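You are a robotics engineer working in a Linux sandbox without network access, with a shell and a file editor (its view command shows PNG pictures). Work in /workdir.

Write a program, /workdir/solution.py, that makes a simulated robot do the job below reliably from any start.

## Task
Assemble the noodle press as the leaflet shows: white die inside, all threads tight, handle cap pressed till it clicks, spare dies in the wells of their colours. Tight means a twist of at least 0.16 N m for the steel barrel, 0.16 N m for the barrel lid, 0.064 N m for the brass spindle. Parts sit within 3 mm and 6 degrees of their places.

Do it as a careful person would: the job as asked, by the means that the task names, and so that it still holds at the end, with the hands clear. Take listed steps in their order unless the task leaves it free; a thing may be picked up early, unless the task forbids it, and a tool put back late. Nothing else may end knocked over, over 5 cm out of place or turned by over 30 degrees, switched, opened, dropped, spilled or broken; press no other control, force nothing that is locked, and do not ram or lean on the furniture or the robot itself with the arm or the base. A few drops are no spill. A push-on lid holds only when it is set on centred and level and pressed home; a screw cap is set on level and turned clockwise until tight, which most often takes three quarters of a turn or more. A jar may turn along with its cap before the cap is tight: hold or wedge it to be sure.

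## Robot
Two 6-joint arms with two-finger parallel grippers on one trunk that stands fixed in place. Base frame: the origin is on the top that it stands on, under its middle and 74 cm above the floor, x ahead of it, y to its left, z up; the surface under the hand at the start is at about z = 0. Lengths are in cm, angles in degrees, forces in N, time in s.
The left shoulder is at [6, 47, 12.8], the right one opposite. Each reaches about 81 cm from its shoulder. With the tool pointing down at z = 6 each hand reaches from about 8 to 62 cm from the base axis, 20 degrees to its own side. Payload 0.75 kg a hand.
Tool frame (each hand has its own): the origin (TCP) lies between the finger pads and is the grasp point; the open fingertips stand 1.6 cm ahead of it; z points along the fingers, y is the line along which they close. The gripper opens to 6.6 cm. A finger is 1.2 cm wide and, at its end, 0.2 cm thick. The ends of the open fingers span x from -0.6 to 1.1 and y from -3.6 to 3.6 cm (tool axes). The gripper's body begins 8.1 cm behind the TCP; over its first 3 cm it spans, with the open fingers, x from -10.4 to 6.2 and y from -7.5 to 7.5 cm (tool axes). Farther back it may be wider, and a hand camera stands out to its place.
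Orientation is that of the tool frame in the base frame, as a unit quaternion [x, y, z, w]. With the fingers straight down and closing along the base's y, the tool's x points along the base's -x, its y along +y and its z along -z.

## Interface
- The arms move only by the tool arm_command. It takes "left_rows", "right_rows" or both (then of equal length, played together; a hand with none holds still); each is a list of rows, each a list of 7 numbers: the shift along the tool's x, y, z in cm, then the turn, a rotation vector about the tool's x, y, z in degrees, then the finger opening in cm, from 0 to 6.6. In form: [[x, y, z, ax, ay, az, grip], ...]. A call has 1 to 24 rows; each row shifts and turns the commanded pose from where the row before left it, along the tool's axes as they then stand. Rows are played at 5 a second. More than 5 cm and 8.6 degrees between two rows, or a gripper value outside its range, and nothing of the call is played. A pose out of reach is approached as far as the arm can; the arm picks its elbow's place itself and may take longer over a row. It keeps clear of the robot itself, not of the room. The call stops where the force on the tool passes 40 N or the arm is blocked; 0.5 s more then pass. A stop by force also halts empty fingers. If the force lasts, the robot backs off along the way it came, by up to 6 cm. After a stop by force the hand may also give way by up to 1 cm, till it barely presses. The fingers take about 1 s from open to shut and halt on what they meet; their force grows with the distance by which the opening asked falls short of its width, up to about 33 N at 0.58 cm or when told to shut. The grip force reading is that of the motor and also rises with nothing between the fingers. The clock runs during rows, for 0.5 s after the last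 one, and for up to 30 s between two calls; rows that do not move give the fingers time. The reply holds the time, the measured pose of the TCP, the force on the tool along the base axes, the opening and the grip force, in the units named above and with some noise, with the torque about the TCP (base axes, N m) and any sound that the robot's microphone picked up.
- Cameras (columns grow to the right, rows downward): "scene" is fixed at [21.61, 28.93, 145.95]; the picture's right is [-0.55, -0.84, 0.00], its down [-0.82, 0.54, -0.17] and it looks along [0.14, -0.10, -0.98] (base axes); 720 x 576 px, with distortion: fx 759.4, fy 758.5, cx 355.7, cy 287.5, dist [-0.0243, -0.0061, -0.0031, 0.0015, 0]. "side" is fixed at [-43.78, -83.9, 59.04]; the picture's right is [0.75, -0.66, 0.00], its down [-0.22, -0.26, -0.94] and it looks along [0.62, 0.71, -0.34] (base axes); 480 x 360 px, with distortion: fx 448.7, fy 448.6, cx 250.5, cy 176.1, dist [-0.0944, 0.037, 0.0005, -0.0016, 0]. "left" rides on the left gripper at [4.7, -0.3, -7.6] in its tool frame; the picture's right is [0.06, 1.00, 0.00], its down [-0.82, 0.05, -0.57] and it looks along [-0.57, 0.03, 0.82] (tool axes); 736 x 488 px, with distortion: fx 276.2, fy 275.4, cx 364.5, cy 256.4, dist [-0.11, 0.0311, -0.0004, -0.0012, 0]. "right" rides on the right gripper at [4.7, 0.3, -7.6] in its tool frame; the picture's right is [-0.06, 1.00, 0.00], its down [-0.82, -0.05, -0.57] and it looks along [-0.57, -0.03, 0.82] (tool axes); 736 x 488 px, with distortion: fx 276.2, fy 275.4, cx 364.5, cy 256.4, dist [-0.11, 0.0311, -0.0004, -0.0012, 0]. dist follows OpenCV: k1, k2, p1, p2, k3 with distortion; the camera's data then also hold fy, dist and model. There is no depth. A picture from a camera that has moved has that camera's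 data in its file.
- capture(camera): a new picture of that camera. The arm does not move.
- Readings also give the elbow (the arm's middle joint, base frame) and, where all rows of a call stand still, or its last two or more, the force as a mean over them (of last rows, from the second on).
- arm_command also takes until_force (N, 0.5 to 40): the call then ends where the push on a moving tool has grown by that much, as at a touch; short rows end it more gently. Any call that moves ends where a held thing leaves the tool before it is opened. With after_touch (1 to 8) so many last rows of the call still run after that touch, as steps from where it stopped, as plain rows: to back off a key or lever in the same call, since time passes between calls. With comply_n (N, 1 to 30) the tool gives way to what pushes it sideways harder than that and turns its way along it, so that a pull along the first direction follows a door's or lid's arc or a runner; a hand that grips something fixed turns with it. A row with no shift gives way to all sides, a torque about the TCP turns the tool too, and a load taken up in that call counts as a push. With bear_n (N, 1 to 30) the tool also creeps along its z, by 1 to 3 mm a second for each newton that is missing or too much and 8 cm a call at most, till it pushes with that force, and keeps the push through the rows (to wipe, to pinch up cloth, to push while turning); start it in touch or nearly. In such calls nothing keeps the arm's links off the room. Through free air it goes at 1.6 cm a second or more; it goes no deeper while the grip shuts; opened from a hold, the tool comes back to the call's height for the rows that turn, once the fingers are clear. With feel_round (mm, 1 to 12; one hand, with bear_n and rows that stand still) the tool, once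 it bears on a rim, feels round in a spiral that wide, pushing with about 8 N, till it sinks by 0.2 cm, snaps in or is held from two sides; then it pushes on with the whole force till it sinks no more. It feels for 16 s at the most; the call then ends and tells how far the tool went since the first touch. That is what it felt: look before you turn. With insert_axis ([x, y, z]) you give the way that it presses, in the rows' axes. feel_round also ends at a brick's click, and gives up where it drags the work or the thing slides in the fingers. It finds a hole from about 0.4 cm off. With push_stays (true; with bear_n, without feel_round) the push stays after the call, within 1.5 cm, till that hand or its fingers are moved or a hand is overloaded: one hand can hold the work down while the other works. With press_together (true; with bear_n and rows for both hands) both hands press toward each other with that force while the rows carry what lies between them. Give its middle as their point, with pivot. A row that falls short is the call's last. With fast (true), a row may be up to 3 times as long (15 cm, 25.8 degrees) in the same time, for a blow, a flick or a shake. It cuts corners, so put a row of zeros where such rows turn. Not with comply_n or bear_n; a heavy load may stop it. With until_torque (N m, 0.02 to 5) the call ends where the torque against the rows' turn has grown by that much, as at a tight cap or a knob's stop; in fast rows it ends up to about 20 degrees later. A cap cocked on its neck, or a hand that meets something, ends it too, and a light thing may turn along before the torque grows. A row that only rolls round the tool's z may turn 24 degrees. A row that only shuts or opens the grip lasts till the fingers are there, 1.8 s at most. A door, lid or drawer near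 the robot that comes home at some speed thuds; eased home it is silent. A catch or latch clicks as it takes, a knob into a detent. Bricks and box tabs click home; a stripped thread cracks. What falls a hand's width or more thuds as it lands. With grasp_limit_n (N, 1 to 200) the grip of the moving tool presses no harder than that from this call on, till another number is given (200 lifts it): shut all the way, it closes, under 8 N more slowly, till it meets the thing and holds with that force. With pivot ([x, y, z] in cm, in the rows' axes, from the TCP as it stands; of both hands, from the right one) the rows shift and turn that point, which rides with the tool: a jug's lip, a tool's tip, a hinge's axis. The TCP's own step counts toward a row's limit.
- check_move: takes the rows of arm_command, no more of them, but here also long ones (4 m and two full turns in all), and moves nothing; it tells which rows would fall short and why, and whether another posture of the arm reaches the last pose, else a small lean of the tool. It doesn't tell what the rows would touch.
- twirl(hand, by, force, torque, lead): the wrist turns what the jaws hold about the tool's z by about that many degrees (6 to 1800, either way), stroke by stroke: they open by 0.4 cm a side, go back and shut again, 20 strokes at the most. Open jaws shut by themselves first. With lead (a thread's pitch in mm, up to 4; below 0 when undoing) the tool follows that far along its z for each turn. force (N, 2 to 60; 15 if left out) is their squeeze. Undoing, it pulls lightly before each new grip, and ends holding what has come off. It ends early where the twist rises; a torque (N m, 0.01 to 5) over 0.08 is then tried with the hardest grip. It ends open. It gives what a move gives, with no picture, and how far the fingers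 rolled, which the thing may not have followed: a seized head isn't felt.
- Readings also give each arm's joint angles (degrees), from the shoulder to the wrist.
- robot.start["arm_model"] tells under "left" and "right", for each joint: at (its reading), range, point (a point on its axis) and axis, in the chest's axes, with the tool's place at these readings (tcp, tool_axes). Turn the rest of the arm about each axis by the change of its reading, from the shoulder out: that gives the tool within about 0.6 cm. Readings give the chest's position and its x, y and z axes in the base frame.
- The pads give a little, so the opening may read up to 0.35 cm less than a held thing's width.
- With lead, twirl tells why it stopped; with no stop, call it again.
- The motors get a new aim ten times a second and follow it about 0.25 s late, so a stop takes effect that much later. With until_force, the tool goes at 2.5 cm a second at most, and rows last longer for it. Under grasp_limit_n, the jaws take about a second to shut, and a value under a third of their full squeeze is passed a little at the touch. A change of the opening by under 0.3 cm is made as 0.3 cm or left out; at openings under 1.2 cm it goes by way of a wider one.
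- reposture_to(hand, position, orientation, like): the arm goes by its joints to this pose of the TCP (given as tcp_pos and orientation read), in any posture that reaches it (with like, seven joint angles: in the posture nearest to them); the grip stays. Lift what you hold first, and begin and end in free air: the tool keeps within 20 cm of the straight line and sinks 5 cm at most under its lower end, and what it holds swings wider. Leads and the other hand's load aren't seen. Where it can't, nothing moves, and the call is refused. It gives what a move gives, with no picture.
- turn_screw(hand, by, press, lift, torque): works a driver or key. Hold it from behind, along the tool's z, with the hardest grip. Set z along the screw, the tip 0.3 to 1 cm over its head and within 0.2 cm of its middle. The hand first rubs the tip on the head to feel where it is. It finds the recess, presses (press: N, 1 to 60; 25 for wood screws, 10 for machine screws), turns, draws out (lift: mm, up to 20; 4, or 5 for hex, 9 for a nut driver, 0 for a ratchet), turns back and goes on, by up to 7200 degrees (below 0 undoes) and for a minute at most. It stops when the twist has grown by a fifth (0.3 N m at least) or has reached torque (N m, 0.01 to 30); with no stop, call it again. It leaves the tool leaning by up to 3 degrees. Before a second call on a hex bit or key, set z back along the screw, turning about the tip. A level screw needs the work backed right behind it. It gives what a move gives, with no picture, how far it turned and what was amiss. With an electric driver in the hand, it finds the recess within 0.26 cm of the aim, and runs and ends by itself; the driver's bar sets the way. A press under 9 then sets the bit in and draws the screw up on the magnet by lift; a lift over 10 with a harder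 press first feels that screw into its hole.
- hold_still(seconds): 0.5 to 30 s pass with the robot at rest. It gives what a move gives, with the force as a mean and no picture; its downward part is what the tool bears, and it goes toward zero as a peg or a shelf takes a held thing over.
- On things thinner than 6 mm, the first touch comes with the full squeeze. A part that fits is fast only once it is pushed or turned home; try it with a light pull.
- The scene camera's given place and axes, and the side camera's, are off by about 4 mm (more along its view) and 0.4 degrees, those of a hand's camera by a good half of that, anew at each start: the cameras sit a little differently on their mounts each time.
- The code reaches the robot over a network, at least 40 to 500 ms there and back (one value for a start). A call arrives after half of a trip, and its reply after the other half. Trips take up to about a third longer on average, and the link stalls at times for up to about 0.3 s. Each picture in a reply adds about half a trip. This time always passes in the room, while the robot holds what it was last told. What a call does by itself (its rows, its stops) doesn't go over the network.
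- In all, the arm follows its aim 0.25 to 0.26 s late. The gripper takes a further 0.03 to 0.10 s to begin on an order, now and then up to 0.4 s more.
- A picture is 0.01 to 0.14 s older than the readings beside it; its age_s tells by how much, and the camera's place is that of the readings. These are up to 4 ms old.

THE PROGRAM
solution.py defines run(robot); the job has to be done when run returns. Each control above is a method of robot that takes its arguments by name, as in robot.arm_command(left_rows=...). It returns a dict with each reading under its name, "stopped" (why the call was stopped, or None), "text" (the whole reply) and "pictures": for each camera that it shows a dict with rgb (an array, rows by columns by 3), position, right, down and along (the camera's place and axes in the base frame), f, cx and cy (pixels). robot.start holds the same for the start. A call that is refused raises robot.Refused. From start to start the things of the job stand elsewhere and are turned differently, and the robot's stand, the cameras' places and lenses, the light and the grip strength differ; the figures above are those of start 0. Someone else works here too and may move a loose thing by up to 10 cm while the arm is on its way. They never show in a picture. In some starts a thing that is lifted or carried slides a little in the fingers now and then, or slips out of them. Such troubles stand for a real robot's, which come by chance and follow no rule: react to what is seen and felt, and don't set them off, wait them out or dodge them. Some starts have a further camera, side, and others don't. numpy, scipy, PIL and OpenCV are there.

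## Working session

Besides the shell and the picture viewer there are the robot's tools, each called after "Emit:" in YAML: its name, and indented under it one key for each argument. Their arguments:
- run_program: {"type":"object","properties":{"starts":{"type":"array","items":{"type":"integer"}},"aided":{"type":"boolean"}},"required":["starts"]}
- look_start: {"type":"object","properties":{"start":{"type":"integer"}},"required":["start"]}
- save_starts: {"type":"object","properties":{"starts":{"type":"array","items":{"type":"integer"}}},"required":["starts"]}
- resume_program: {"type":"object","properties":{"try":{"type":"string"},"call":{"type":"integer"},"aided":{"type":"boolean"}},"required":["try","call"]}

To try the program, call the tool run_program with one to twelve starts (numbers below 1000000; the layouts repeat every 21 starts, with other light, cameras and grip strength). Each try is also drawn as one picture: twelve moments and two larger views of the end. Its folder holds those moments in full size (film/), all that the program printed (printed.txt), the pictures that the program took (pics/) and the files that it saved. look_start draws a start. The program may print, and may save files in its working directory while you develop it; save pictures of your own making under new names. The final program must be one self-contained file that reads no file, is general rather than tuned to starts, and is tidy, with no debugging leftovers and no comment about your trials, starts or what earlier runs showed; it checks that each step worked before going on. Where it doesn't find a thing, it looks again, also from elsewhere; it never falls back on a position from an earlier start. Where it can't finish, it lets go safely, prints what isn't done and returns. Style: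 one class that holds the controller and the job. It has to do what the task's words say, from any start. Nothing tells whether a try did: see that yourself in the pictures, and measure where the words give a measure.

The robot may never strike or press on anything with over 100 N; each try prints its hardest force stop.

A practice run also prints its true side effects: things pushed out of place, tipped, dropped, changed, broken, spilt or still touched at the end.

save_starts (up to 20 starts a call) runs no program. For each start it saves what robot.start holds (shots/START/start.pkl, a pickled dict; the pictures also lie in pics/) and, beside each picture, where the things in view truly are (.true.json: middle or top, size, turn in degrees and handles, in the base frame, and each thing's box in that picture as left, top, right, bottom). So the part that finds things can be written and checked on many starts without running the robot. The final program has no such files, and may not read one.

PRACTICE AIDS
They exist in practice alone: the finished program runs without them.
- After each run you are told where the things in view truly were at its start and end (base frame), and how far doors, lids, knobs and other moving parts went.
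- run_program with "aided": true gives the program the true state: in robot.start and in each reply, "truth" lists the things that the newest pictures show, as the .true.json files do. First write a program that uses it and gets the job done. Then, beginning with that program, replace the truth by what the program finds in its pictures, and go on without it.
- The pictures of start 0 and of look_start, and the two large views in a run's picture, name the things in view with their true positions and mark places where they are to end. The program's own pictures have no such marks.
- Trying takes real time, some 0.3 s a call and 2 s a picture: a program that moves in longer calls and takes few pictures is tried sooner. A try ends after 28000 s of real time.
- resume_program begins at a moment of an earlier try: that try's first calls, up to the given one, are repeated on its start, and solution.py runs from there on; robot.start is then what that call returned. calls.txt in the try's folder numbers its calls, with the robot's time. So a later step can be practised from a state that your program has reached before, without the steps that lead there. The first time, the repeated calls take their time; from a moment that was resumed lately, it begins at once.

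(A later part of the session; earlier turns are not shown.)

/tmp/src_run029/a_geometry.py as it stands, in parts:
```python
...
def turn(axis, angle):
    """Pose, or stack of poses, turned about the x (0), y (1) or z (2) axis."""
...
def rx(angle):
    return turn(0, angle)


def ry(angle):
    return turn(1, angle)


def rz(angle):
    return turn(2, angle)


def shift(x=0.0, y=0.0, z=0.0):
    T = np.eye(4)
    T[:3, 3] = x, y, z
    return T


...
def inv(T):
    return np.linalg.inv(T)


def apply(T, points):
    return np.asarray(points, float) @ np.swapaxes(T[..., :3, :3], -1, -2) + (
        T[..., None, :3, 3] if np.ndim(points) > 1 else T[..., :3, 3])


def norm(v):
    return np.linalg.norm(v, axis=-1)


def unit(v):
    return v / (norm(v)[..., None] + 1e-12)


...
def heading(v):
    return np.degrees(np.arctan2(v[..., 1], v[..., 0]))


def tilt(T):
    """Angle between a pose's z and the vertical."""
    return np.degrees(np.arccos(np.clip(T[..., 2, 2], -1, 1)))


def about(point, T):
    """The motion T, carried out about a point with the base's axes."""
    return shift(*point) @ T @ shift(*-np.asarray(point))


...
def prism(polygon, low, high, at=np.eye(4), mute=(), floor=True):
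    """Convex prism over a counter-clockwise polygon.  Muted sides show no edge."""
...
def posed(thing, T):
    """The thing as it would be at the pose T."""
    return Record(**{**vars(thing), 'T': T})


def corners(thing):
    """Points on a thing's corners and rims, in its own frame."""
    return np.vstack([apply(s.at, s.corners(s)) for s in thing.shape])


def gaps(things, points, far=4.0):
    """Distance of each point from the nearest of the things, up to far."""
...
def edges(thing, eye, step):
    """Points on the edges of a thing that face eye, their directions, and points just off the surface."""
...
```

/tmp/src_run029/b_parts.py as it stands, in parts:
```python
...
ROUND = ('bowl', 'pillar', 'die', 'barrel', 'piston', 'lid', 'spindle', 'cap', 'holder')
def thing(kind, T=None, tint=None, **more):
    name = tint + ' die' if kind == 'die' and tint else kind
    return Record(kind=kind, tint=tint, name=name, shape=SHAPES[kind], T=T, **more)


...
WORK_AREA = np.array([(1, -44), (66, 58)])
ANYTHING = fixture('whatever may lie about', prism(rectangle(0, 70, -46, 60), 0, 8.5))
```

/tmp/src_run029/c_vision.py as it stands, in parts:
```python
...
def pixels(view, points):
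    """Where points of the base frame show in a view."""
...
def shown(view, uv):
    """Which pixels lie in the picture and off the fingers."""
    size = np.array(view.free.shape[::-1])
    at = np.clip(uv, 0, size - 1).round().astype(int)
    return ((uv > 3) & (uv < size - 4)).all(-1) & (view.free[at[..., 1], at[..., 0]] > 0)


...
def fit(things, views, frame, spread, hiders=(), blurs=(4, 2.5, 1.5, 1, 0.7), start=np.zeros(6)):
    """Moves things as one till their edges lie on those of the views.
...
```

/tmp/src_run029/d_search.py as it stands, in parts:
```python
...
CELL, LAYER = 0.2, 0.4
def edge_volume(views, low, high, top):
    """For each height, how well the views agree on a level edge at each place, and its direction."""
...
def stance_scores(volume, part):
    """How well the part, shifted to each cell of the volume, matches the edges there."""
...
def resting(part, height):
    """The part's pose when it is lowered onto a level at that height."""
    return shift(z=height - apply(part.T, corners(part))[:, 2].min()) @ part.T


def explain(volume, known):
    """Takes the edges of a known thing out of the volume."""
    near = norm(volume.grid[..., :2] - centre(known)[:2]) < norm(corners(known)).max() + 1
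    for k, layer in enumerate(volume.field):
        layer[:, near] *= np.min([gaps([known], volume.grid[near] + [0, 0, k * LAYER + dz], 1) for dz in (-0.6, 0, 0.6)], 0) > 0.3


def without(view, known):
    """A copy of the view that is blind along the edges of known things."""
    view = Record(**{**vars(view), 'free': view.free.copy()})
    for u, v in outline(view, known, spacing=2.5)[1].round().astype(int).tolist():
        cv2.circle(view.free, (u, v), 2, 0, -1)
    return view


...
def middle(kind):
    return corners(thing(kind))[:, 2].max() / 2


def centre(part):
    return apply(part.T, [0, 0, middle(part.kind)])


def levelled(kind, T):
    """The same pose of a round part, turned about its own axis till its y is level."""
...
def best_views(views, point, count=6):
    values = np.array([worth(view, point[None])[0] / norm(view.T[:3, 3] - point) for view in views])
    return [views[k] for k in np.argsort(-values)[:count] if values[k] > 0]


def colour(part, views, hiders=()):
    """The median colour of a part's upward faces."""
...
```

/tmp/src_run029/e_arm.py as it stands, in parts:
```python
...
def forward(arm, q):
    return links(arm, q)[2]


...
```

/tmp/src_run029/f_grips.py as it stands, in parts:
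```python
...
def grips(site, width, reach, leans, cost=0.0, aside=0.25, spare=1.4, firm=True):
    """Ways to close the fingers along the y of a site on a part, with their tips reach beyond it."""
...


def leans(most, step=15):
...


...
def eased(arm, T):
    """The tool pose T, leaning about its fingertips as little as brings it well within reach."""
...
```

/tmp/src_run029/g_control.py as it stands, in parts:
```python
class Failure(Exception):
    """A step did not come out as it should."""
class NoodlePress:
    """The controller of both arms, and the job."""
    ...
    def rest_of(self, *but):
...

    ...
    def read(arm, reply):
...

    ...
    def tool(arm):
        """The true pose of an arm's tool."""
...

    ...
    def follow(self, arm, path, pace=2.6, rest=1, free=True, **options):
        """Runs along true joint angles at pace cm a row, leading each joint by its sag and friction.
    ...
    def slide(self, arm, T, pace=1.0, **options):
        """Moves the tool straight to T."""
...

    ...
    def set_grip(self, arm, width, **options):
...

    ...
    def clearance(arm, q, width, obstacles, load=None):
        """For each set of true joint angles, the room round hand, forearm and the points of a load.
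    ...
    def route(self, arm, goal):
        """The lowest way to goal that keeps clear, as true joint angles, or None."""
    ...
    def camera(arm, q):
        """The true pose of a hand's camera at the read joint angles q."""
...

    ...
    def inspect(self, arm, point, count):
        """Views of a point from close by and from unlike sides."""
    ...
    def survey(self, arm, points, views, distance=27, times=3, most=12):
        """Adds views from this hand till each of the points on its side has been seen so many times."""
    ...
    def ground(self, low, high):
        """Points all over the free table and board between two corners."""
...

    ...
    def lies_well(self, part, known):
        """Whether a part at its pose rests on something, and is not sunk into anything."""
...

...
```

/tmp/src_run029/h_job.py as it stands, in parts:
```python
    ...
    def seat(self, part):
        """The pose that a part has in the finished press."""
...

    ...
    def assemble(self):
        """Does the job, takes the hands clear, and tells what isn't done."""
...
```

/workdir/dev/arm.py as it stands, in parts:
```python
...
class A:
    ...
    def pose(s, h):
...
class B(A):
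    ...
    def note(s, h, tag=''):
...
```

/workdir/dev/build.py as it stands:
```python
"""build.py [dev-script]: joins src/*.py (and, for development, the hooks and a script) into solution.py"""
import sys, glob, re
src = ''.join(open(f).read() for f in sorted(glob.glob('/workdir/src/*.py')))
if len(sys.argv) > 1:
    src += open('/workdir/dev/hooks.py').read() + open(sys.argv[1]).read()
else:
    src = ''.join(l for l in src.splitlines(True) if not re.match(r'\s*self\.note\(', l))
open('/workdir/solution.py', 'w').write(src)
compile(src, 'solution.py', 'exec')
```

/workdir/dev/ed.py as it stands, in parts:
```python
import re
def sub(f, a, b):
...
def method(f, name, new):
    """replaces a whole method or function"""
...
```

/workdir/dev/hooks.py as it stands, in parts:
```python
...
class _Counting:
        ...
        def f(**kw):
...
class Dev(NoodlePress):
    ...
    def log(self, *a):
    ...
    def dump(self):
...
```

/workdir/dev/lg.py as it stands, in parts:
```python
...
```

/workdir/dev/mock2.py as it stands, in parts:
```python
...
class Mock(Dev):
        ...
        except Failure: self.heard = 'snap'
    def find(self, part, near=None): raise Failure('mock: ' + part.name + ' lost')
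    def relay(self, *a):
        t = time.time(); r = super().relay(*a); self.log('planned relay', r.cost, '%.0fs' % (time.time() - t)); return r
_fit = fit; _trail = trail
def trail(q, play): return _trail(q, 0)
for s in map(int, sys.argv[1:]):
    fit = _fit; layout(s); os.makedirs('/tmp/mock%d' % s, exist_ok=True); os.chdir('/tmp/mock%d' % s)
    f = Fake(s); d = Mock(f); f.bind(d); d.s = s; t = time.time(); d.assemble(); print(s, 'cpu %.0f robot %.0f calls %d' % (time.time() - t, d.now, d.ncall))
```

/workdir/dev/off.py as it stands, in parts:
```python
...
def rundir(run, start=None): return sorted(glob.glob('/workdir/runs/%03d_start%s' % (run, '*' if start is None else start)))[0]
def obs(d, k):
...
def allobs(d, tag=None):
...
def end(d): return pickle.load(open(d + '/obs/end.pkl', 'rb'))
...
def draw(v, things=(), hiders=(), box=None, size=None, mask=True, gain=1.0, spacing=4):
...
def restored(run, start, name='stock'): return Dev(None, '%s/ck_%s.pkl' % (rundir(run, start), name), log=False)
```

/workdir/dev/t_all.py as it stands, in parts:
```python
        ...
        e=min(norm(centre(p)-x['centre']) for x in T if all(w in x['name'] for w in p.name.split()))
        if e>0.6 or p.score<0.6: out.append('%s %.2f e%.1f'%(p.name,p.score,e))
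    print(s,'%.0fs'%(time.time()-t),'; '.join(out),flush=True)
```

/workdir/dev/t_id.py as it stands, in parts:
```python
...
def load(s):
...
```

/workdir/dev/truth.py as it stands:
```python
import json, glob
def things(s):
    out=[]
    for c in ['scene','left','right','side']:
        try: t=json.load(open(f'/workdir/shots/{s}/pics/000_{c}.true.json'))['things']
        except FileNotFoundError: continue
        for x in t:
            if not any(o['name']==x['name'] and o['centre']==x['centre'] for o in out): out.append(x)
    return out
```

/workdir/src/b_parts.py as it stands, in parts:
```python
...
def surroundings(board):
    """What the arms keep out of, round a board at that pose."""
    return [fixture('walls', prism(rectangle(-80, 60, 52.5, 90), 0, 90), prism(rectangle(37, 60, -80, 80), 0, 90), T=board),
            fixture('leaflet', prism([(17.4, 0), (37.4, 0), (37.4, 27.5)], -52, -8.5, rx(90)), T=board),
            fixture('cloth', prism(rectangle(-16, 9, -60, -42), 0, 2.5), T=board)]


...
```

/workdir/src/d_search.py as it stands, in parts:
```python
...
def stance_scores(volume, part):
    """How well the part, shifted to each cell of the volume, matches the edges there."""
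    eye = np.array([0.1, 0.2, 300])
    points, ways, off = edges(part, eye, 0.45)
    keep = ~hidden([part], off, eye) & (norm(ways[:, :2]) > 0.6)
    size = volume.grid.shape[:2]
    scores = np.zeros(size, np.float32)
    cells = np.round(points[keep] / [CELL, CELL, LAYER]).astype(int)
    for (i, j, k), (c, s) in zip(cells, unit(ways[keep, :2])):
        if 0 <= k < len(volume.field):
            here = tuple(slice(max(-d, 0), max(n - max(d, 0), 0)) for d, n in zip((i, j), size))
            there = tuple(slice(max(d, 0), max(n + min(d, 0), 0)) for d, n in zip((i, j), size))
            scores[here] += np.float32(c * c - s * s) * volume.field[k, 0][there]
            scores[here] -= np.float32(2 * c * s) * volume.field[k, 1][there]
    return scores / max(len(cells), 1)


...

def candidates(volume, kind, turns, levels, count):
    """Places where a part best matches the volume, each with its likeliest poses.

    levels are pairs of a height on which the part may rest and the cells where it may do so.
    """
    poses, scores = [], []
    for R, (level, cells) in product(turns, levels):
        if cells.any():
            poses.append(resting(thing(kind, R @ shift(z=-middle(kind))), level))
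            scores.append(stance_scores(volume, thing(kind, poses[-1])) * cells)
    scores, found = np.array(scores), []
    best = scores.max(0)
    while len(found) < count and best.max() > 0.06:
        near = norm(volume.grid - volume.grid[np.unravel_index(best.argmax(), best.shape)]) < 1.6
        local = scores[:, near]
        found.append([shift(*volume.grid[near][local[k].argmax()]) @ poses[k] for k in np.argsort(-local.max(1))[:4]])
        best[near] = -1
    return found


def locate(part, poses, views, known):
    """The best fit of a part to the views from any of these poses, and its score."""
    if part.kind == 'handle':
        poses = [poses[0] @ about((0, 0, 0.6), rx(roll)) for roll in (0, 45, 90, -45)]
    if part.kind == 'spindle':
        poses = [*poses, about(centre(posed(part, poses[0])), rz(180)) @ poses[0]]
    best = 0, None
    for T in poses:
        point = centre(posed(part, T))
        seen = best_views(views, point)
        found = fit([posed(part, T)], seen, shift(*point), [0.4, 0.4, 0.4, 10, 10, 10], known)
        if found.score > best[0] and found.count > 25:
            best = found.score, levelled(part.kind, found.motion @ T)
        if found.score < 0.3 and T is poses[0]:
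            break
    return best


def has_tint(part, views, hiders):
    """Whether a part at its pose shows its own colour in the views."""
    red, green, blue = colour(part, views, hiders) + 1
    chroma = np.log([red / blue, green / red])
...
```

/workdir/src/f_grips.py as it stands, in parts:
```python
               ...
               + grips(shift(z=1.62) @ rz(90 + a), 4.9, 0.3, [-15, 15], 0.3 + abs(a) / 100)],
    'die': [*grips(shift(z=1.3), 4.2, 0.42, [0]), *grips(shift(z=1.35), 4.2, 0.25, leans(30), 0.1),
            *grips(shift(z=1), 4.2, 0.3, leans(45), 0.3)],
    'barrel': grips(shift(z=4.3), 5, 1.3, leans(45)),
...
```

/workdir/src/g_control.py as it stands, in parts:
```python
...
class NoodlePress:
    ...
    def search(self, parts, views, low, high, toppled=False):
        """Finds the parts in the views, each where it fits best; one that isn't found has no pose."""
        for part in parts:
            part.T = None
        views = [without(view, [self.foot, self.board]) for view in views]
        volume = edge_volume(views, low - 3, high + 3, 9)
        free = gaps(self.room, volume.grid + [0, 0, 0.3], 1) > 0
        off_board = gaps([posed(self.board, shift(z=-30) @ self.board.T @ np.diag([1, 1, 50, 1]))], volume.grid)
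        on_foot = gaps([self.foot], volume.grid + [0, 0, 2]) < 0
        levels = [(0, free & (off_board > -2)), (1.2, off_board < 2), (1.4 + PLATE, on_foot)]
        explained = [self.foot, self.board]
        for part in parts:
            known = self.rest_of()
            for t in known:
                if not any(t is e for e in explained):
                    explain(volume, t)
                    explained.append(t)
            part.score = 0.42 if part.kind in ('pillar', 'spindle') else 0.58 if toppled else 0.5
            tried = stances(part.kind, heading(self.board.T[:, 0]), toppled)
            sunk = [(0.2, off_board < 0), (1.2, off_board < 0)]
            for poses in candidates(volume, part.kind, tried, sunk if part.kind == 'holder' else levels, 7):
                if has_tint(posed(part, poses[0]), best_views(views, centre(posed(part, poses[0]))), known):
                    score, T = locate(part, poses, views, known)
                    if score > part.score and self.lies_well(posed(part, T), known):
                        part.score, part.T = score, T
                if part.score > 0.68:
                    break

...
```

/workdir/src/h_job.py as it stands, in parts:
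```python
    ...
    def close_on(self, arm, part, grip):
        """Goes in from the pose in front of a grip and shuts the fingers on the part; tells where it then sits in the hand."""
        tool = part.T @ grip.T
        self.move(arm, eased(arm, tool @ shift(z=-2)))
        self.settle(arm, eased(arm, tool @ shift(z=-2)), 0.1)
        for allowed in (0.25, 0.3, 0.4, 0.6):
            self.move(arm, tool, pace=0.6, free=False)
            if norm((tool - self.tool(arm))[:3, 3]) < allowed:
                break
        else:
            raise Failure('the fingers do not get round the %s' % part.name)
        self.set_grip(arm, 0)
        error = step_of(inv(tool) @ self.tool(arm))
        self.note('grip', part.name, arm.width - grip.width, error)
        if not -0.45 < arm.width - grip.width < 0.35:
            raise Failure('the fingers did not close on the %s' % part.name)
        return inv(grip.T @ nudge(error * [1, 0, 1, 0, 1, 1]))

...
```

```bash
cd /workdir/dev && cat > t_leaf.py <<'EOF'
"""closest approaches of hand, load and forearm to the leaflet, at the ends of moves"""
exec(open("/workdir/dev/off.py").read())
for s in sys.argv[2:]:
    D=rundir(int(sys.argv[1]),s); e=end(D); A={a.side:a for a in e['arms']}
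    d=restored(int(sys.argv[1]),s,min(int(f.split('_')[-1][:-4]) for f in glob.glob(D+'/ck_*.pkl'))); leaf=[t for t in d.room if t.name=='leaflet']; out=[]
    for m in e['moves']:
        a=d.left if m['side']=='left' else d.right
        if a is d.right: continue
        q=np.array([m['q']+a.offset]); c=NoodlePress.clearance(a,q,6.6,leaf)[0]; out.append((c,m['call'],m['held'],forward(a,q[0])[:3,3].round(0),m['force'].round(0)))
    print(s,d.board.T[:2,3],[('%.1f'%o[0],*o[1:4]) for o in sorted(out,key=lambda o:o[0])[:3]])
EOF
python3 t_leaf.py 29 40 25 18 20 | sed 's/array//g'; python3 - <<'EOF'
import json,glob
for t in json.load(open(glob.glob('/workdir/shots/19/pics/*scene.true.json')[0])).get('things',[]) if isinstance(json.load(open(glob.glob('/workdir/shots/19/pics/*scene.true.json')[0])),dict) else json.load(open(glob.glob('/workdir/shots/19/pics/*scene.true.json')[0])):
    if 'leaflet' in t['name']: print(t)
EOF
```

```text
40 [34.49  8.63] [('0.8', 196, None, ([23., 45.,  4.])), ('1.2', 309, None, ([21., 32.,  5.])), ('1.7', 195, None, ([23., 45.,  6.]))]
25 [34.21  8.88] [('-0.2', 92, None, ([49., 29.,  5.])), ('0.6', 91, None, ([49., 29.,  8.])), ('0.7', 193, None, ([16., 35.,  3.]))]
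18 [34.98  8.42] [('0.5', 213, None, ([21., 47.,  3.])), ('0.6', 215, 'white die', ([21., 47.,  6.])), ('0.9', 211, None, ([22., 48.,  5.]))]
20 [34.24  8.67] [('-0.0', 92, None, ([48., 26.,  5.])), ('-0.0', 368, None, ([22., 42.,  5.])), ('0.5', 261, None, ([15., 33.,  3.]))]
```

```bash
cd /workdir && ls runs/029_start40 | grep -v ck_ ; sed -n '20,22p' runs/029_start40/calls.txt | cut -c1-250; ls runs/029_start40/film | head -20; python3 - <<'EOF'
import json,glob
for f in glob.glob('/workdir/shots/19/pics/*.true.json'):
    j=json.load(open(f)); L=j if isinstance(j,list) else j.get('things',[])
    for t in L:
        if 'leaflet' in t['name']: print(f[-20:],t)
EOF
```

```text
calls.txt
film
film.png
log.txt
obs
pics
printed.txt
solution.py
20 48.4 s arm_command
21 53.9 s arm_command
22 57.4 s arm_command
00_0s.png
01_54s.png
02_112s.png
03_169s.png
04_298s.png
05_467s.png
06_718s.png
07_942s.png
08_1165s.png
09_1372s.png
10_1689s.png
11_2027s.png
```

View /workdir/start0/pics/000_side.png

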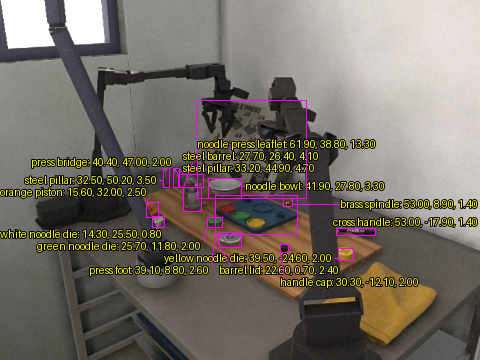

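```bash
cd /workdir && python3 - <<'EOF'
import cv2,glob,numpy as np
for s in (40,25):
    F=sorted(glob.glob('runs/029_start%d/film/*.png'%s)); I=[cv2.imread(f,0).astype(np.float32) for f in F]; h,w=I[0].shape
    box=(slice(int(h*.80),int(h*.95)),slice(int(w*.48),int(w*.62)))
    print(s,I[0].shape,[(f.split('_')[-1][:-4],np.round(cv2.phaseCorrelate(I[0][box].copy(),i[box].copy())[0],1).tolist()) for f,i in zip(F,I)])
EOF
cd dev; python3 lg.py 29 40 80 200 'MOUNT|take|relay' | cut -c1-100
```

```text
40 (400, 640) [('0s', [0.0, 0.0]), ('54s', [-0.0, 0.1]), ('112s', [-0.0, 0.1]), ('169s', [-0.2, 0.1]), ('298s', [0.0, 0.1]), ('467s', [0.0, 0.1]), ('718s', [0.2, 0.2]), ('942s', [0.4, 0.2]), ('1165s', [0.3, 0.2]), ('1372s', [0.4, 0.2]), ('1689s', [0.5, 0.1]), ('2027s', [0.0, -0.1])]
25 (400, 640) [('0s', [0.0, 0.0]), ('52s', [-0.1, -0.1]), ('102s', [-0.1, -0.1]), ('171s', [-0.1, -0.1]), ('317s', [-0.1, 0.4]), ('446s', [-0.1, 0.4]), ('691s', [-0.1, 0.4]), ('899s', [-0.1, 0.3]), ('1108s', [-0.1, 0.4]), ('1370s', [-0.1, 0.4]), ('1606s', [-0.0, 0.4]), ('1972s', [0.1, 0.6])]
84 MOUNT bowl
87 take bowl left lean 17.84 0.79 256 [0.01 0.01 -0.03 0.02 -0.31 -0.]
105 MOUNT pillar
107 take pillar left lean 14.75 0.80 92 [0. -0.09 -0.01 -0.93 -0.54 0.03]
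129 MOUNT pillar
129 relay 1.79 left [26. 37.5 1.2]
131 take pillar left lean 29.74 0.68 100 [-0.03 0.14 -0.08 0.93 0.07 0.93]
152 take pillar left lean 0.00 0.68 96 [0.08 0.07 -0. 0. -0.27 0.]
171 MOUNT bridge
173 take bridge left lean 0.20 0.76 580 [0.01 -0.02 0.05 0.32 0.26 0.04]
192 MOUNT white die
194 take white die left lean 2.43 0.87 103 [0.03 0.01 0.06 0.31 -3.92 -0.18]
```

```bash
cd /workdir/dev && cat > /tmp/e8.py <<'EOF'
from ed import *
sub('f', '''    'die': [*grips(shift(z=1.3), 4.2, 0.42, [0]), *grips(shift(z=1.35), 4.2, 0.25, leans(30), 0.1),
            *grips(shift(z=1), 4.2, 0.3, leans(45), 0.3)],''', '''    'die': [*grips(shift(z=1.1), 4.2, 0.45, [0]), *grips(shift(z=1.05), 4.2, 0.3, leans(45), 0.1),
            *grips(shift(z=1.3), 4.2, 0.45, [0], 0.6), *grips(shift(z=1.35), 4.2, 0.28, leans(30), 0.9)],''')
sub('b', "prism([(17.4, 0), (37.4, 0), (37.4, 27.5)], -52, -8.5, rx(90))", "prism([(16.7, 0), (37.4, 0), (37.4, 28.5)], -52, -8, rx(90))")
sub('h', '''        if not -0.45 < arm.width - grip.width < 0.35:
''', '''        if not -0.45 < arm.width - grip.width < 0.35:
            self.slide(arm, self.tool(arm), free=False)
''')
EOF
PYTHONPATH=. python3 /tmp/e8.py; grep -h STOCK ../runs/029_start*/log.txt | grep -o "[a-z ]* 0\.[0-9]* MISSING" | sort | uniq -c; python3 lg.py 29 17 0 2000 'STOCK' | cut -c1-250;  CK=$(ls ../runs/029_start17/ck_* | sed 's/.*ck_//; s/.pkl//' | sort -n | head -1); python3 t_s.py 29 17 $CK 'yellow die' | cut -c1-120
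```

```text
      1  green die 0.50 MISSING
      2  holder 0.50 MISSING
      1  yellow die 0.50 MISSING
113 STOCK bowl 0.77; pillar 0.72; pillar 0.67; bridge 0.78; white die 0.87; barrel 0.80; piston 0.78; lid 0.66; spindle 0.46; handle 0.64; cap 0.74; red die 0.82; green die 0.80; yellow die 0.50 MISSING; holder 0.78; holder 0.76; holder 0.66 | [-0.99
cand [51.8  -4.6   1.98] tilt 0 True [-0.11 -1.05]
   score 0.58 (array([51.8 , -4.56,  1.45]), 5, np.False_)
cand [33.2   2.    1.33] tilt 17 True [-0.14 -1.18]
   score 0.68 (array([32.99,  2.08,  1.44]), 14, np.False_)
cand [33.2   8.6   1.33] tilt 17 False [0.66 0.18]
cand [33.2  15.4   1.33] tilt 17 False [-1.02 -1.08]
cand [48.2  40.6   0.78] tilt 0 False [-0.12 -0.38]
cand [42.2  16.2   1.98] tilt 0 False [0.38 0.63]
cand [42.2   1.2   1.98] tilt 0 False [0.32 0.57]
47 0.5 14.968001127243042
```

```bash
cd /workdir/dev && cat > /tmp/e9.py <<'EOF'
from ed import *
sub('d', "    points, ways, off = edges(part, eye, 0.45)\n", "    points, ways, off = edges(part, eye, 0.7 if part.kind in ('bowl', 'bridge') else 0.45)\n")
method('d', 'stances', '''
def stances(kind, board_yaw, fallen):
    """The ways in which a part may be turned as it lies about: flat or propped on the board's edge, unless it has fallen."""
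    if fallen:
        return [rz(a) @ ry(lean) for lean in {'bowl': (0, 15), 'bridge': (0, 15, 30)}.get(kind, (0, 20, 45, 70, 90, 115))
                for a in range(0, 360, 15 if lean else 360 if kind in ROUND else 10)]
    if kind in ('bridge', 'handle'):
        return [rz(a) for a in range(0, 180, 6)]
    if kind == 'pillar':
        return [rz(0), *(rz(a) @ ry(90) for a in range(0, 180, 12))]
    if kind == 'spindle':
        return [rz(a) @ ry(90) for a in range(0, 360, 12)]
    if kind in ('die', 'piston', 'lid', 'barrel'):
        return [rz(0), *(rz(board_yaw + a) @ ry(lean) for a in range(0, 360, 90) for lean in (17, 30))]
    return [rz(0)]
''')
method('d', 'candidates', '''
def candidates(volume, kind, turns, levels, count):
    """Places where a part best matches the volume, each with its likeliest poses.

    levels are pairs of a height on which the part may rest and the cells where it may do so.
    """
    levels = [(height, cells) for height, cells in levels if cells.any()]
    poses, scores, heights, found = [], [], [], []
    for R in turns if levels else ():
        poses.append(resting(thing(kind, R @ shift(z=-middle(kind))), 0))
        stack = [stance_scores(volume, thing(kind, shift(z=height) @ poses[-1])) * cells for height, cells in levels]
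        scores.append(np.max(stack, 0).ravel())
        heights.append(np.argmax(stack, 0).astype(np.uint8).ravel())
    scores, grid = np.array(scores), volume.grid.reshape(-1, 3)
    best = scores.max(0, initial=0)
    while len(found) < count and best.max() > 0.06:
        near = np.flatnonzero(norm(grid - grid[best.argmax()]) < 1.6)
        cells = near[scores[:, near].argmax(1)]
        found.append([shift(*grid[cells[k], :2], levels[heights[k][cells[k]]][0]) @ poses[k]
                      for k in np.argsort(-scores[:, near].max(1))[:4]])
        best[near] = -1
    return found
''')
method('d', 'locate', '''
def locate(part, poses, views, known):
    """Fits of a part to the views: from these poses on, and then from the best so far, tipped each way."""
    if part.kind == 'handle':
        poses = [poses[0] @ about((0, 0, 0.6), rx(roll)) for roll in (0, 45, 90, -45)]
    if part.kind == 'spindle':
        poses = [*poses, about(centre(posed(part, poses[0])), rz(180)) @ poses[0]]
    fits, best = [], 0.33
    while poses:
        T = poses.pop(0)
        point = centre(posed(part, T))
        found = fit([posed(part, T)], best_views(views, point), shift(*point), [0.4, 0.4, 0.4, 10, 10, 10], known)
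        fits.append(Record(score=found.score * (found.count > 25), T=levelled(part.kind, found.motion @ T)))
        lead = max(fits, key=lambda f: f.score)
        if lead.score < 0.25:
            break
        if not poses and best + 0.02 < lead.score < 0.76:
            best, point = lead.score, centre(posed(part, lead.T))
            poses = [about(point, turn(axis, angle)) @ lead.T for axis, angle in product(range(3), (-14, 14))]
    return fits
''')
method('g', 'search', '''
    def search(self, parts, views, low, high, fallen=False):
        """Finds the parts in the views, each where it fits best; one that isn't found has no pose.

        A part that has fallen may lie in any way and, in a small area, on top of other things as well.
        """
        for part in parts:
            part.T = None
        perched = fallen and max(high - low) < 30
        top = max(centre(t)[2] + middle(t.kind) for t in self.rest_of()) if perched else 3
        views = [without(view, [self.foot, self.board]) for view in views]
        volume = edge_volume(views, low - 3, high + 3, top + 6)
        free = gaps(self.room, volume.grid + [0, 0, 0.3], 1) > 0
        off_board = gaps([posed(self.board, shift(z=-30) @ self.board.T @ np.diag([1, 1, 50, 1]))], volume.grid)
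        explained = [self.foot, self.board]
        for part in parts:
            known = self.rest_of()
            for t in known:
                if not any(t is e for e in explained):
                    explain(volume, t)
                    explained.append(t)
            levels = [(0, free & (off_board > -2)), (1.2, off_board < 2)]
            if part.kind == 'holder':
                levels = [(0.2, off_board < 0), (1.2, off_board < 0)]
            if perched:
                reach = norm(corners(part) - [0, 0, middle(part.kind)]).max()
                levels += [(z, gaps(self.rest_of(self.board), volume.grid + [0, 0, z], reach) < reach)
                           for z in np.arange(1.6, top + LAYER, LAYER)]
            part.score = (0.42 if part.kind in ('pillar', 'spindle') else 0.5) + 0.06 * fallen
            for poses in candidates(volume, part.kind, stances(part.kind, heading(self.board.T[:, 0]), fallen), levels, 7):
                if has_tint(posed(part, poses[0]), best_views(views, centre(posed(part, poses[0]))), known):
                    for found in locate(part, poses, views, known):
                        if found.score > part.score and self.lies_well(posed(part, found.T), known):
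                            part.score, part.T = found.score, found.T
                if part.score > 0.68:
                    break
''')
method('g', 'find', '''
    def find(self, part, near=None):
        """Looks for a part: round a point, if one is given, and then everywhere, twice."""
        areas = [] if near is None else [np.clip([near[:2] - r, near[:2] + r], *WORK_AREA) for r in (5, 14)]
        on_press = posed(part, shift(z=part.depth) @ self.seat(part))
        part.T, self.unseen = None, [ANYTHING, on_press]
        for (low, high), distance in zip([*areas, WORK_AREA, WORK_AREA], (20, 24, 27, 22)[-len(areas) - 2:]):
            views = []
            if ((low < centre(on_press)[:2]) & (centre(on_press)[:2] < high)).all():
                views = self.inspect(self.left, centre(on_press), 4)
            for arm in sorted(self.arms, key=lambda arm: arm.parked):
                self.survey(arm, self.ground(low, high), views, distance)
            for fallen in (False, True):
                self.search([part], views, low, high, fallen)
                self.note('find', part.name, len(views), part.score, part.T is not None and (centre(part), tilt(part.T)))
                if part.T is not None:
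                    self.unseen = []
                    return
        part.tries += 3
        raise Failure('the %s is not to be found' % part.name)
''')
EOF
PYTHONPATH=. python3 /tmp/e9.py; cat > t_s.py <<'EOF'
"""t_s.py RUN START CK kind [v0 v1 [radius x y]]: candidates of a search, offline (with a radius: as fallen)"""
exec(open("/workdir/dev/off.py").read())
run, s, ck, kind = int(sys.argv[1]), sys.argv[2], sys.argv[3], sys.argv[4]
d = restored(run, s, ck); D = rundir(run, s)
V = [obs(D, k) for k in range(int(sys.argv[5]), int(sys.argv[6]) + 1)] if len(sys.argv) > 5 else [v for v in allobs(D) if v.o.call <= int(ck)]
for v in V: v.arm = d.left if v.o.side == 'left' else d.right; v.T = d.camera(v.arm, v.q)
part = next(p for p in d.parts if p.name == kind and not p.done); _l, _h, _w = locate, has_tint, d.lies_well
for a in d.arms: a.held = None
def has_tint(p, *a):
    r = _h(p, *a); c = colour(p, *a) + 1; print('cand', centre(p), 'tilt %.0f' % tilt(p.T), r, np.log(c[1:] / c[0]), end=' ' if r else '\n'); return r
def locate(p, *a):
    R = _l(p, *a); r = max(R, key=lambda f: f.score); print('-> %d fits %.2f' % (len(R), r.score), centre(posed(p, r.T)), round(tilt(r.T)), _w(posed(p, r.T), a[-1])); return R
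area = WORK_AREA if len(sys.argv) < 8 else np.array(sys.argv[8:10], float) + np.array([[-1], [1]]) * float(sys.argv[7])
t = time.time(); d.search([part], V, *area, len(sys.argv) > 7); print(len(V), part.score, part.T is not None and (centre(part), tilt(part.T)), '%.0fs' % (time.time() - t))
EOF
python3 t_s.py 29 17 113 'yellow die' | cut -c1-150 | tail -4; python3 t_s.py 29 8 235 bridge 69 74 5 42 8 | cut -c1-150
```

```text
cand [48.2  40.6   0.78] tilt 0 False [-0.12 -0.38]
cand [42.2  16.2   1.98] tilt 0 False [0.38 0.63]
cand [42.2   1.2   1.98] tilt 0 False [0.32 0.57]
47 0.5 False 15s
cand [41.2   8.4  10.08] tilt 0 True [0. 0.] -> 1 fits 0.00 [41.2   8.4  10.08] 0 True
cand [41.4   8.8  10.08] tilt 0 True [0. 0.] -> 1 fits 0.00 [41.4   8.8  10.08] 0 True
cand [40.2   8.2  10.48] tilt 0 True [0. 0.] -> 1 fits 0.00 [40.2   8.2  10.48] 0 True
cand [39.6   8.   10.48] tilt 0 True [0.07 0.1 ] -> 1 fits 0.18 [39.62  8.05 10.36] 13 True
cand [46.   10.6  11.61] tilt 15 True [0.06 0.11] -> 1 fits 0.17 [46.09 10.59 11.77] 16 False
cand [46.6   5.8  12.81] tilt 15 True [0. 0.] -> 1 fits 0.00 [46.6   5.8  12.81] 15 True
cand [42.6   8.8   9.28] tilt 0 True [0.05 0.08] -> 1 fits 0.20 [42.73  8.79  9.31] 11 False
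6 0.56 False 11s
```

```bash
cd /workdir/dev && cat > /tmp/e10.py <<'EOF'
from ed import *
method('c', 'worth', '''
def worth(view, points, tall=4):
    """How well a view shows things that stand at these points: 1 from near and above, 0 not at all."""
    way = view.T[:3, 3] - points
    near = np.clip((48 - norm(way)) / 18, 0, 1)
    steep = np.clip((unit(way)[..., 2] - 0.55) / 0.25, 0, 1)
    return near * steep * shown(view, pixels(view, points)) * shown(view, pixels(view, points + [0, 0, tall]))
''')
method('d', 'best_views', '''
def best_views(views, point, count=6):
    values = np.array([(worth(view, point[None]) + worth(view, point[None], 0))[0] / norm(view.T[:3, 3] - point) for view in views])
    return [views[k] for k in np.argsort(-values)[:count] if values[k] > 0]
''')
EOF
PYTHONPATH=. python3 /tmp/e10.py; python3 t_s.py 29 17 113 'yellow die' | cut -c1-150 | head -2; python3 t_s.py 29 8 235 bridge 69 74 5 42 8 | cut -c1-150 | tail -3; cat > /tmp/y.py <<'EOF'
exec(open("/workdir/dev/off.py").read())
d=restored(29,17,113); D=rundir(29,17); V=[v for v in allobs(D) if v.o.call<=113]
for v in V: v.arm = d.left if v.o.side == 'left' else d.right; v.T = d.camera(v.arm, v.q)
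c=np.array([51.8,-4.56,1.5]); B=best_views(V,c)
T=shift(*c)@shift(z=-.78)
cv2.imwrite('/workdir/out/m.png',np.hstack([draw(v,[thing('die',T)],size=200) for v in B]))
for a in range(0,360,90):
    R=locate(thing('die'),[shift(*c)@rz(a)@ry(20)@shift(z=-.78)],[without(v,[d.foot,d.board]) for v in V],d.rest_of()); r=max(R,key=lambda f:f.score); print(a,len(R),r.score,centre(thing('die',r.T)),tilt(r.T),heading(r.T[:3,2]),d.lies_well(thing('die',r.T),d.rest_of()))
EOF
python3 /tmp/y.py
```

```text
cand [51.8  -4.6   1.98] tilt 0 True [-0.11 -1.05] -> 10 fits 0.58 [51.8  -4.56  1.45] 5 False
cand [33.2   2.    1.33] tilt 17 True [-0.14 -1.18] -> 16 fits 0.72 [32.78  2.03  1.26] 22 False
cand [46.6   5.8  12.81] tilt 15 True [-0.2  -0.53] -> 1 fits 0.17 [46.51  5.48 12.57] 13 False
cand [42.6   8.8   9.28] tilt 0 True [0.05 0.08] -> 1 fits 0.23 [42.63  8.59  9.26] 7 True
6 0.6267578394846819 (array([41.57,  8.43, 10.49]), np.float64(0.2238433456994679)) 12s
0 7 0.5724083258941726 [51.82 -4.59  1.53] 6.685981622778827 77.84540366699774 False
90 13 0.6099587608703441 [51.89 -4.52  1.78] 7.448969928452078 -146.1214927033448 True
180 13 0.5954739544683556 [51.9  -4.54  1.83] 9.147072284686937 131.57827288395004 False
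270 7 0.5800967211925657 [51.87 -4.55  1.7 ] 6.621394533261336 122.28410382616882 False
```

View /workdir/out/m.png

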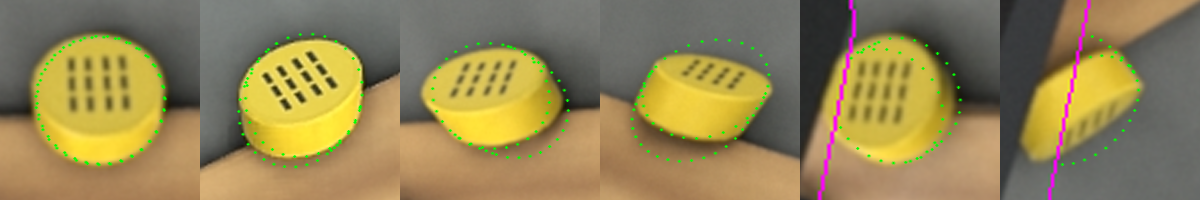

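```bash
cd /workdir/dev && sed -i 's/if e>0.6 or p.score<0.6/if e>1.1 or p.score<0.55/; s/if p.kind==.holder.: out.append(.h%.2f.%p.score); continue/if p.kind=="holder": continue/' t_all.py && (timeout 560 python3 t_all.py 29 11 16 17 18 20 > /tmp/a.txt & timeout 560 python3 t_all.py 29 40 25 26 28 8 > /tmp/b.txt; wait; cat /tmp/a.txt /tmp/b.txt); cat > drops.py <<'EOF'
class Dropper(Dev):
    def travel(self, arm, goal):
        p = arm.held
        k = p and next(k for k, q in enumerate(self.parts) if q is p)
        if p and k in self.doomed and norm((goal @ arm.hold - self.seat(p))[:2, 3]) < 2.5 and self.route(arm, goal) is not None:
            self.doomed.remove(k); path = self.route(arm, goal); tips = forward(arm, path)[:, :3, 3]
            back = self.rng.choice([0.7, self.rng.uniform(1, 5), self.rng.uniform(4, 11)])
            n = max(np.flatnonzero(norm(tips - tips[-1]) >= min(back, norm(tips[0] - tips[-1]) - 0.5)).max(), 2)
            self.follow(arm, path[:n + 1]); self.log('DROP', p.name, back, apply(inv(self.foot.T), centre(p)))
            self.set_grip(arm, arm.width + 1.0); arm.held = None; self.slide(arm, eased(arm, self.tool(arm) @ shift(z=-1.5)), free=False); arm.held = p
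            raise Failure('dropped on purpose')
        super().travel(arm, goal)
def run(robot):
    d = Dropper(robot); d.tag = 'job'; d.rng = np.random.default_rng(int(_os.getcwd().split('start')[-1]))
    first = int(_os.getcwd().split('start')[-1]) % 10
    d.doomed = {[0, 1, 3, 4, 5, 6, 7, 8, 9, 10][first], *([[2, 11], [3, 12], [5, 13], [6, 11], [7, 12], [8, 13], [9, 11], [10, 12], [10, 13], [11, 12]][first])}
    try: d.assemble()
    except Exception: d.log(_tb.format_exc()); print('CRASH')
    finally: d.dump()
EOF
python3 build.py drops.py
```

```text
11 30s spindle 0.53 e0.6
16 27s green die MISSING
17 34s spindle 0.47 e0.3; yellow die MISSING
18 32s spindle 0.51 e0.5
20 26s 
40 24s pillar 0.54 e0.3
25 29s spindle 0.50 e0.3; holder MISSING
26 31s spindle 0.47 e0.5
28 28s spindle 0.51 e0.4
8 33s spindle MISSING
```

```bash
cd /workdir && ls && ls runs | tail -3 && wc -l src/*.py && cat dev/drops.py
```

```text
dev
out
pics
runs
shots
solution.py
src
start0
029_start28
029_start40
029_start8
  281 src/a_geometry.py
   87 src/b_parts.py
  150 src/c_vision.py
  176 src/d_search.py
  105 src/e_arm.py
   71 src/f_grips.py
  457 src/g_control.py
  500 src/h_job.py
    4 src/i_run.py
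 1831 total
class Dropper(Dev):
    def travel(self, arm, goal):
        p = arm.held
        k = p and next(k for k, q in enumerate(self.parts) if q is p)
        if p and k in self.doomed and norm((goal @ arm.hold - self.seat(p))[:2, 3]) < 2.5 and self.route(arm, goal) is not None:
            self.doomed.remove(k); path = self.route(arm, goal); tips = forward(arm, path)[:, :3, 3]
            back = self.rng.choice([0.7, self.rng.uniform(1, 5), self.rng.uniform(4, 11)])
            n = max(np.flatnonzero(norm(tips - tips[-1]) >= min(back, norm(tips[0] - tips[-1]) - 0.5)).max(), 2)
            self.follow(arm, path[:n + 1]); self.log('DROP', p.name, back, apply(inv(self.foot.T), centre(p)))
            self.set_grip(arm, arm.width + 1.0); arm.held = None; self.slide(arm, eased(arm, self.tool(arm) @ shift(z=-1.5)), free=False); arm.held = p
            raise Failure('dropped on purpose')
        super().travel(arm, goal)
def run(robot):
    d = Dropper(robot); d.tag = 'job'; d.rng = np.random.default_rng(int(_os.getcwd().split('start')[-1]))
    first = int(_os.getcwd().split('start')[-1]) % 10
    d.doomed = {[0, 1, 3, 4, 5, 6, 7, 8, 9, 10][first], *([[2, 11], [3, 12], [5, 13], [6, 11], [7, 12], [8, 13], [9, 11], [10, 12], [10, 13], [11, 12]][first])}
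    try: d.assemble()
    except Exception: d.log(_tb.format_exc()); print('CRASH')
    finally: d.dump()
```

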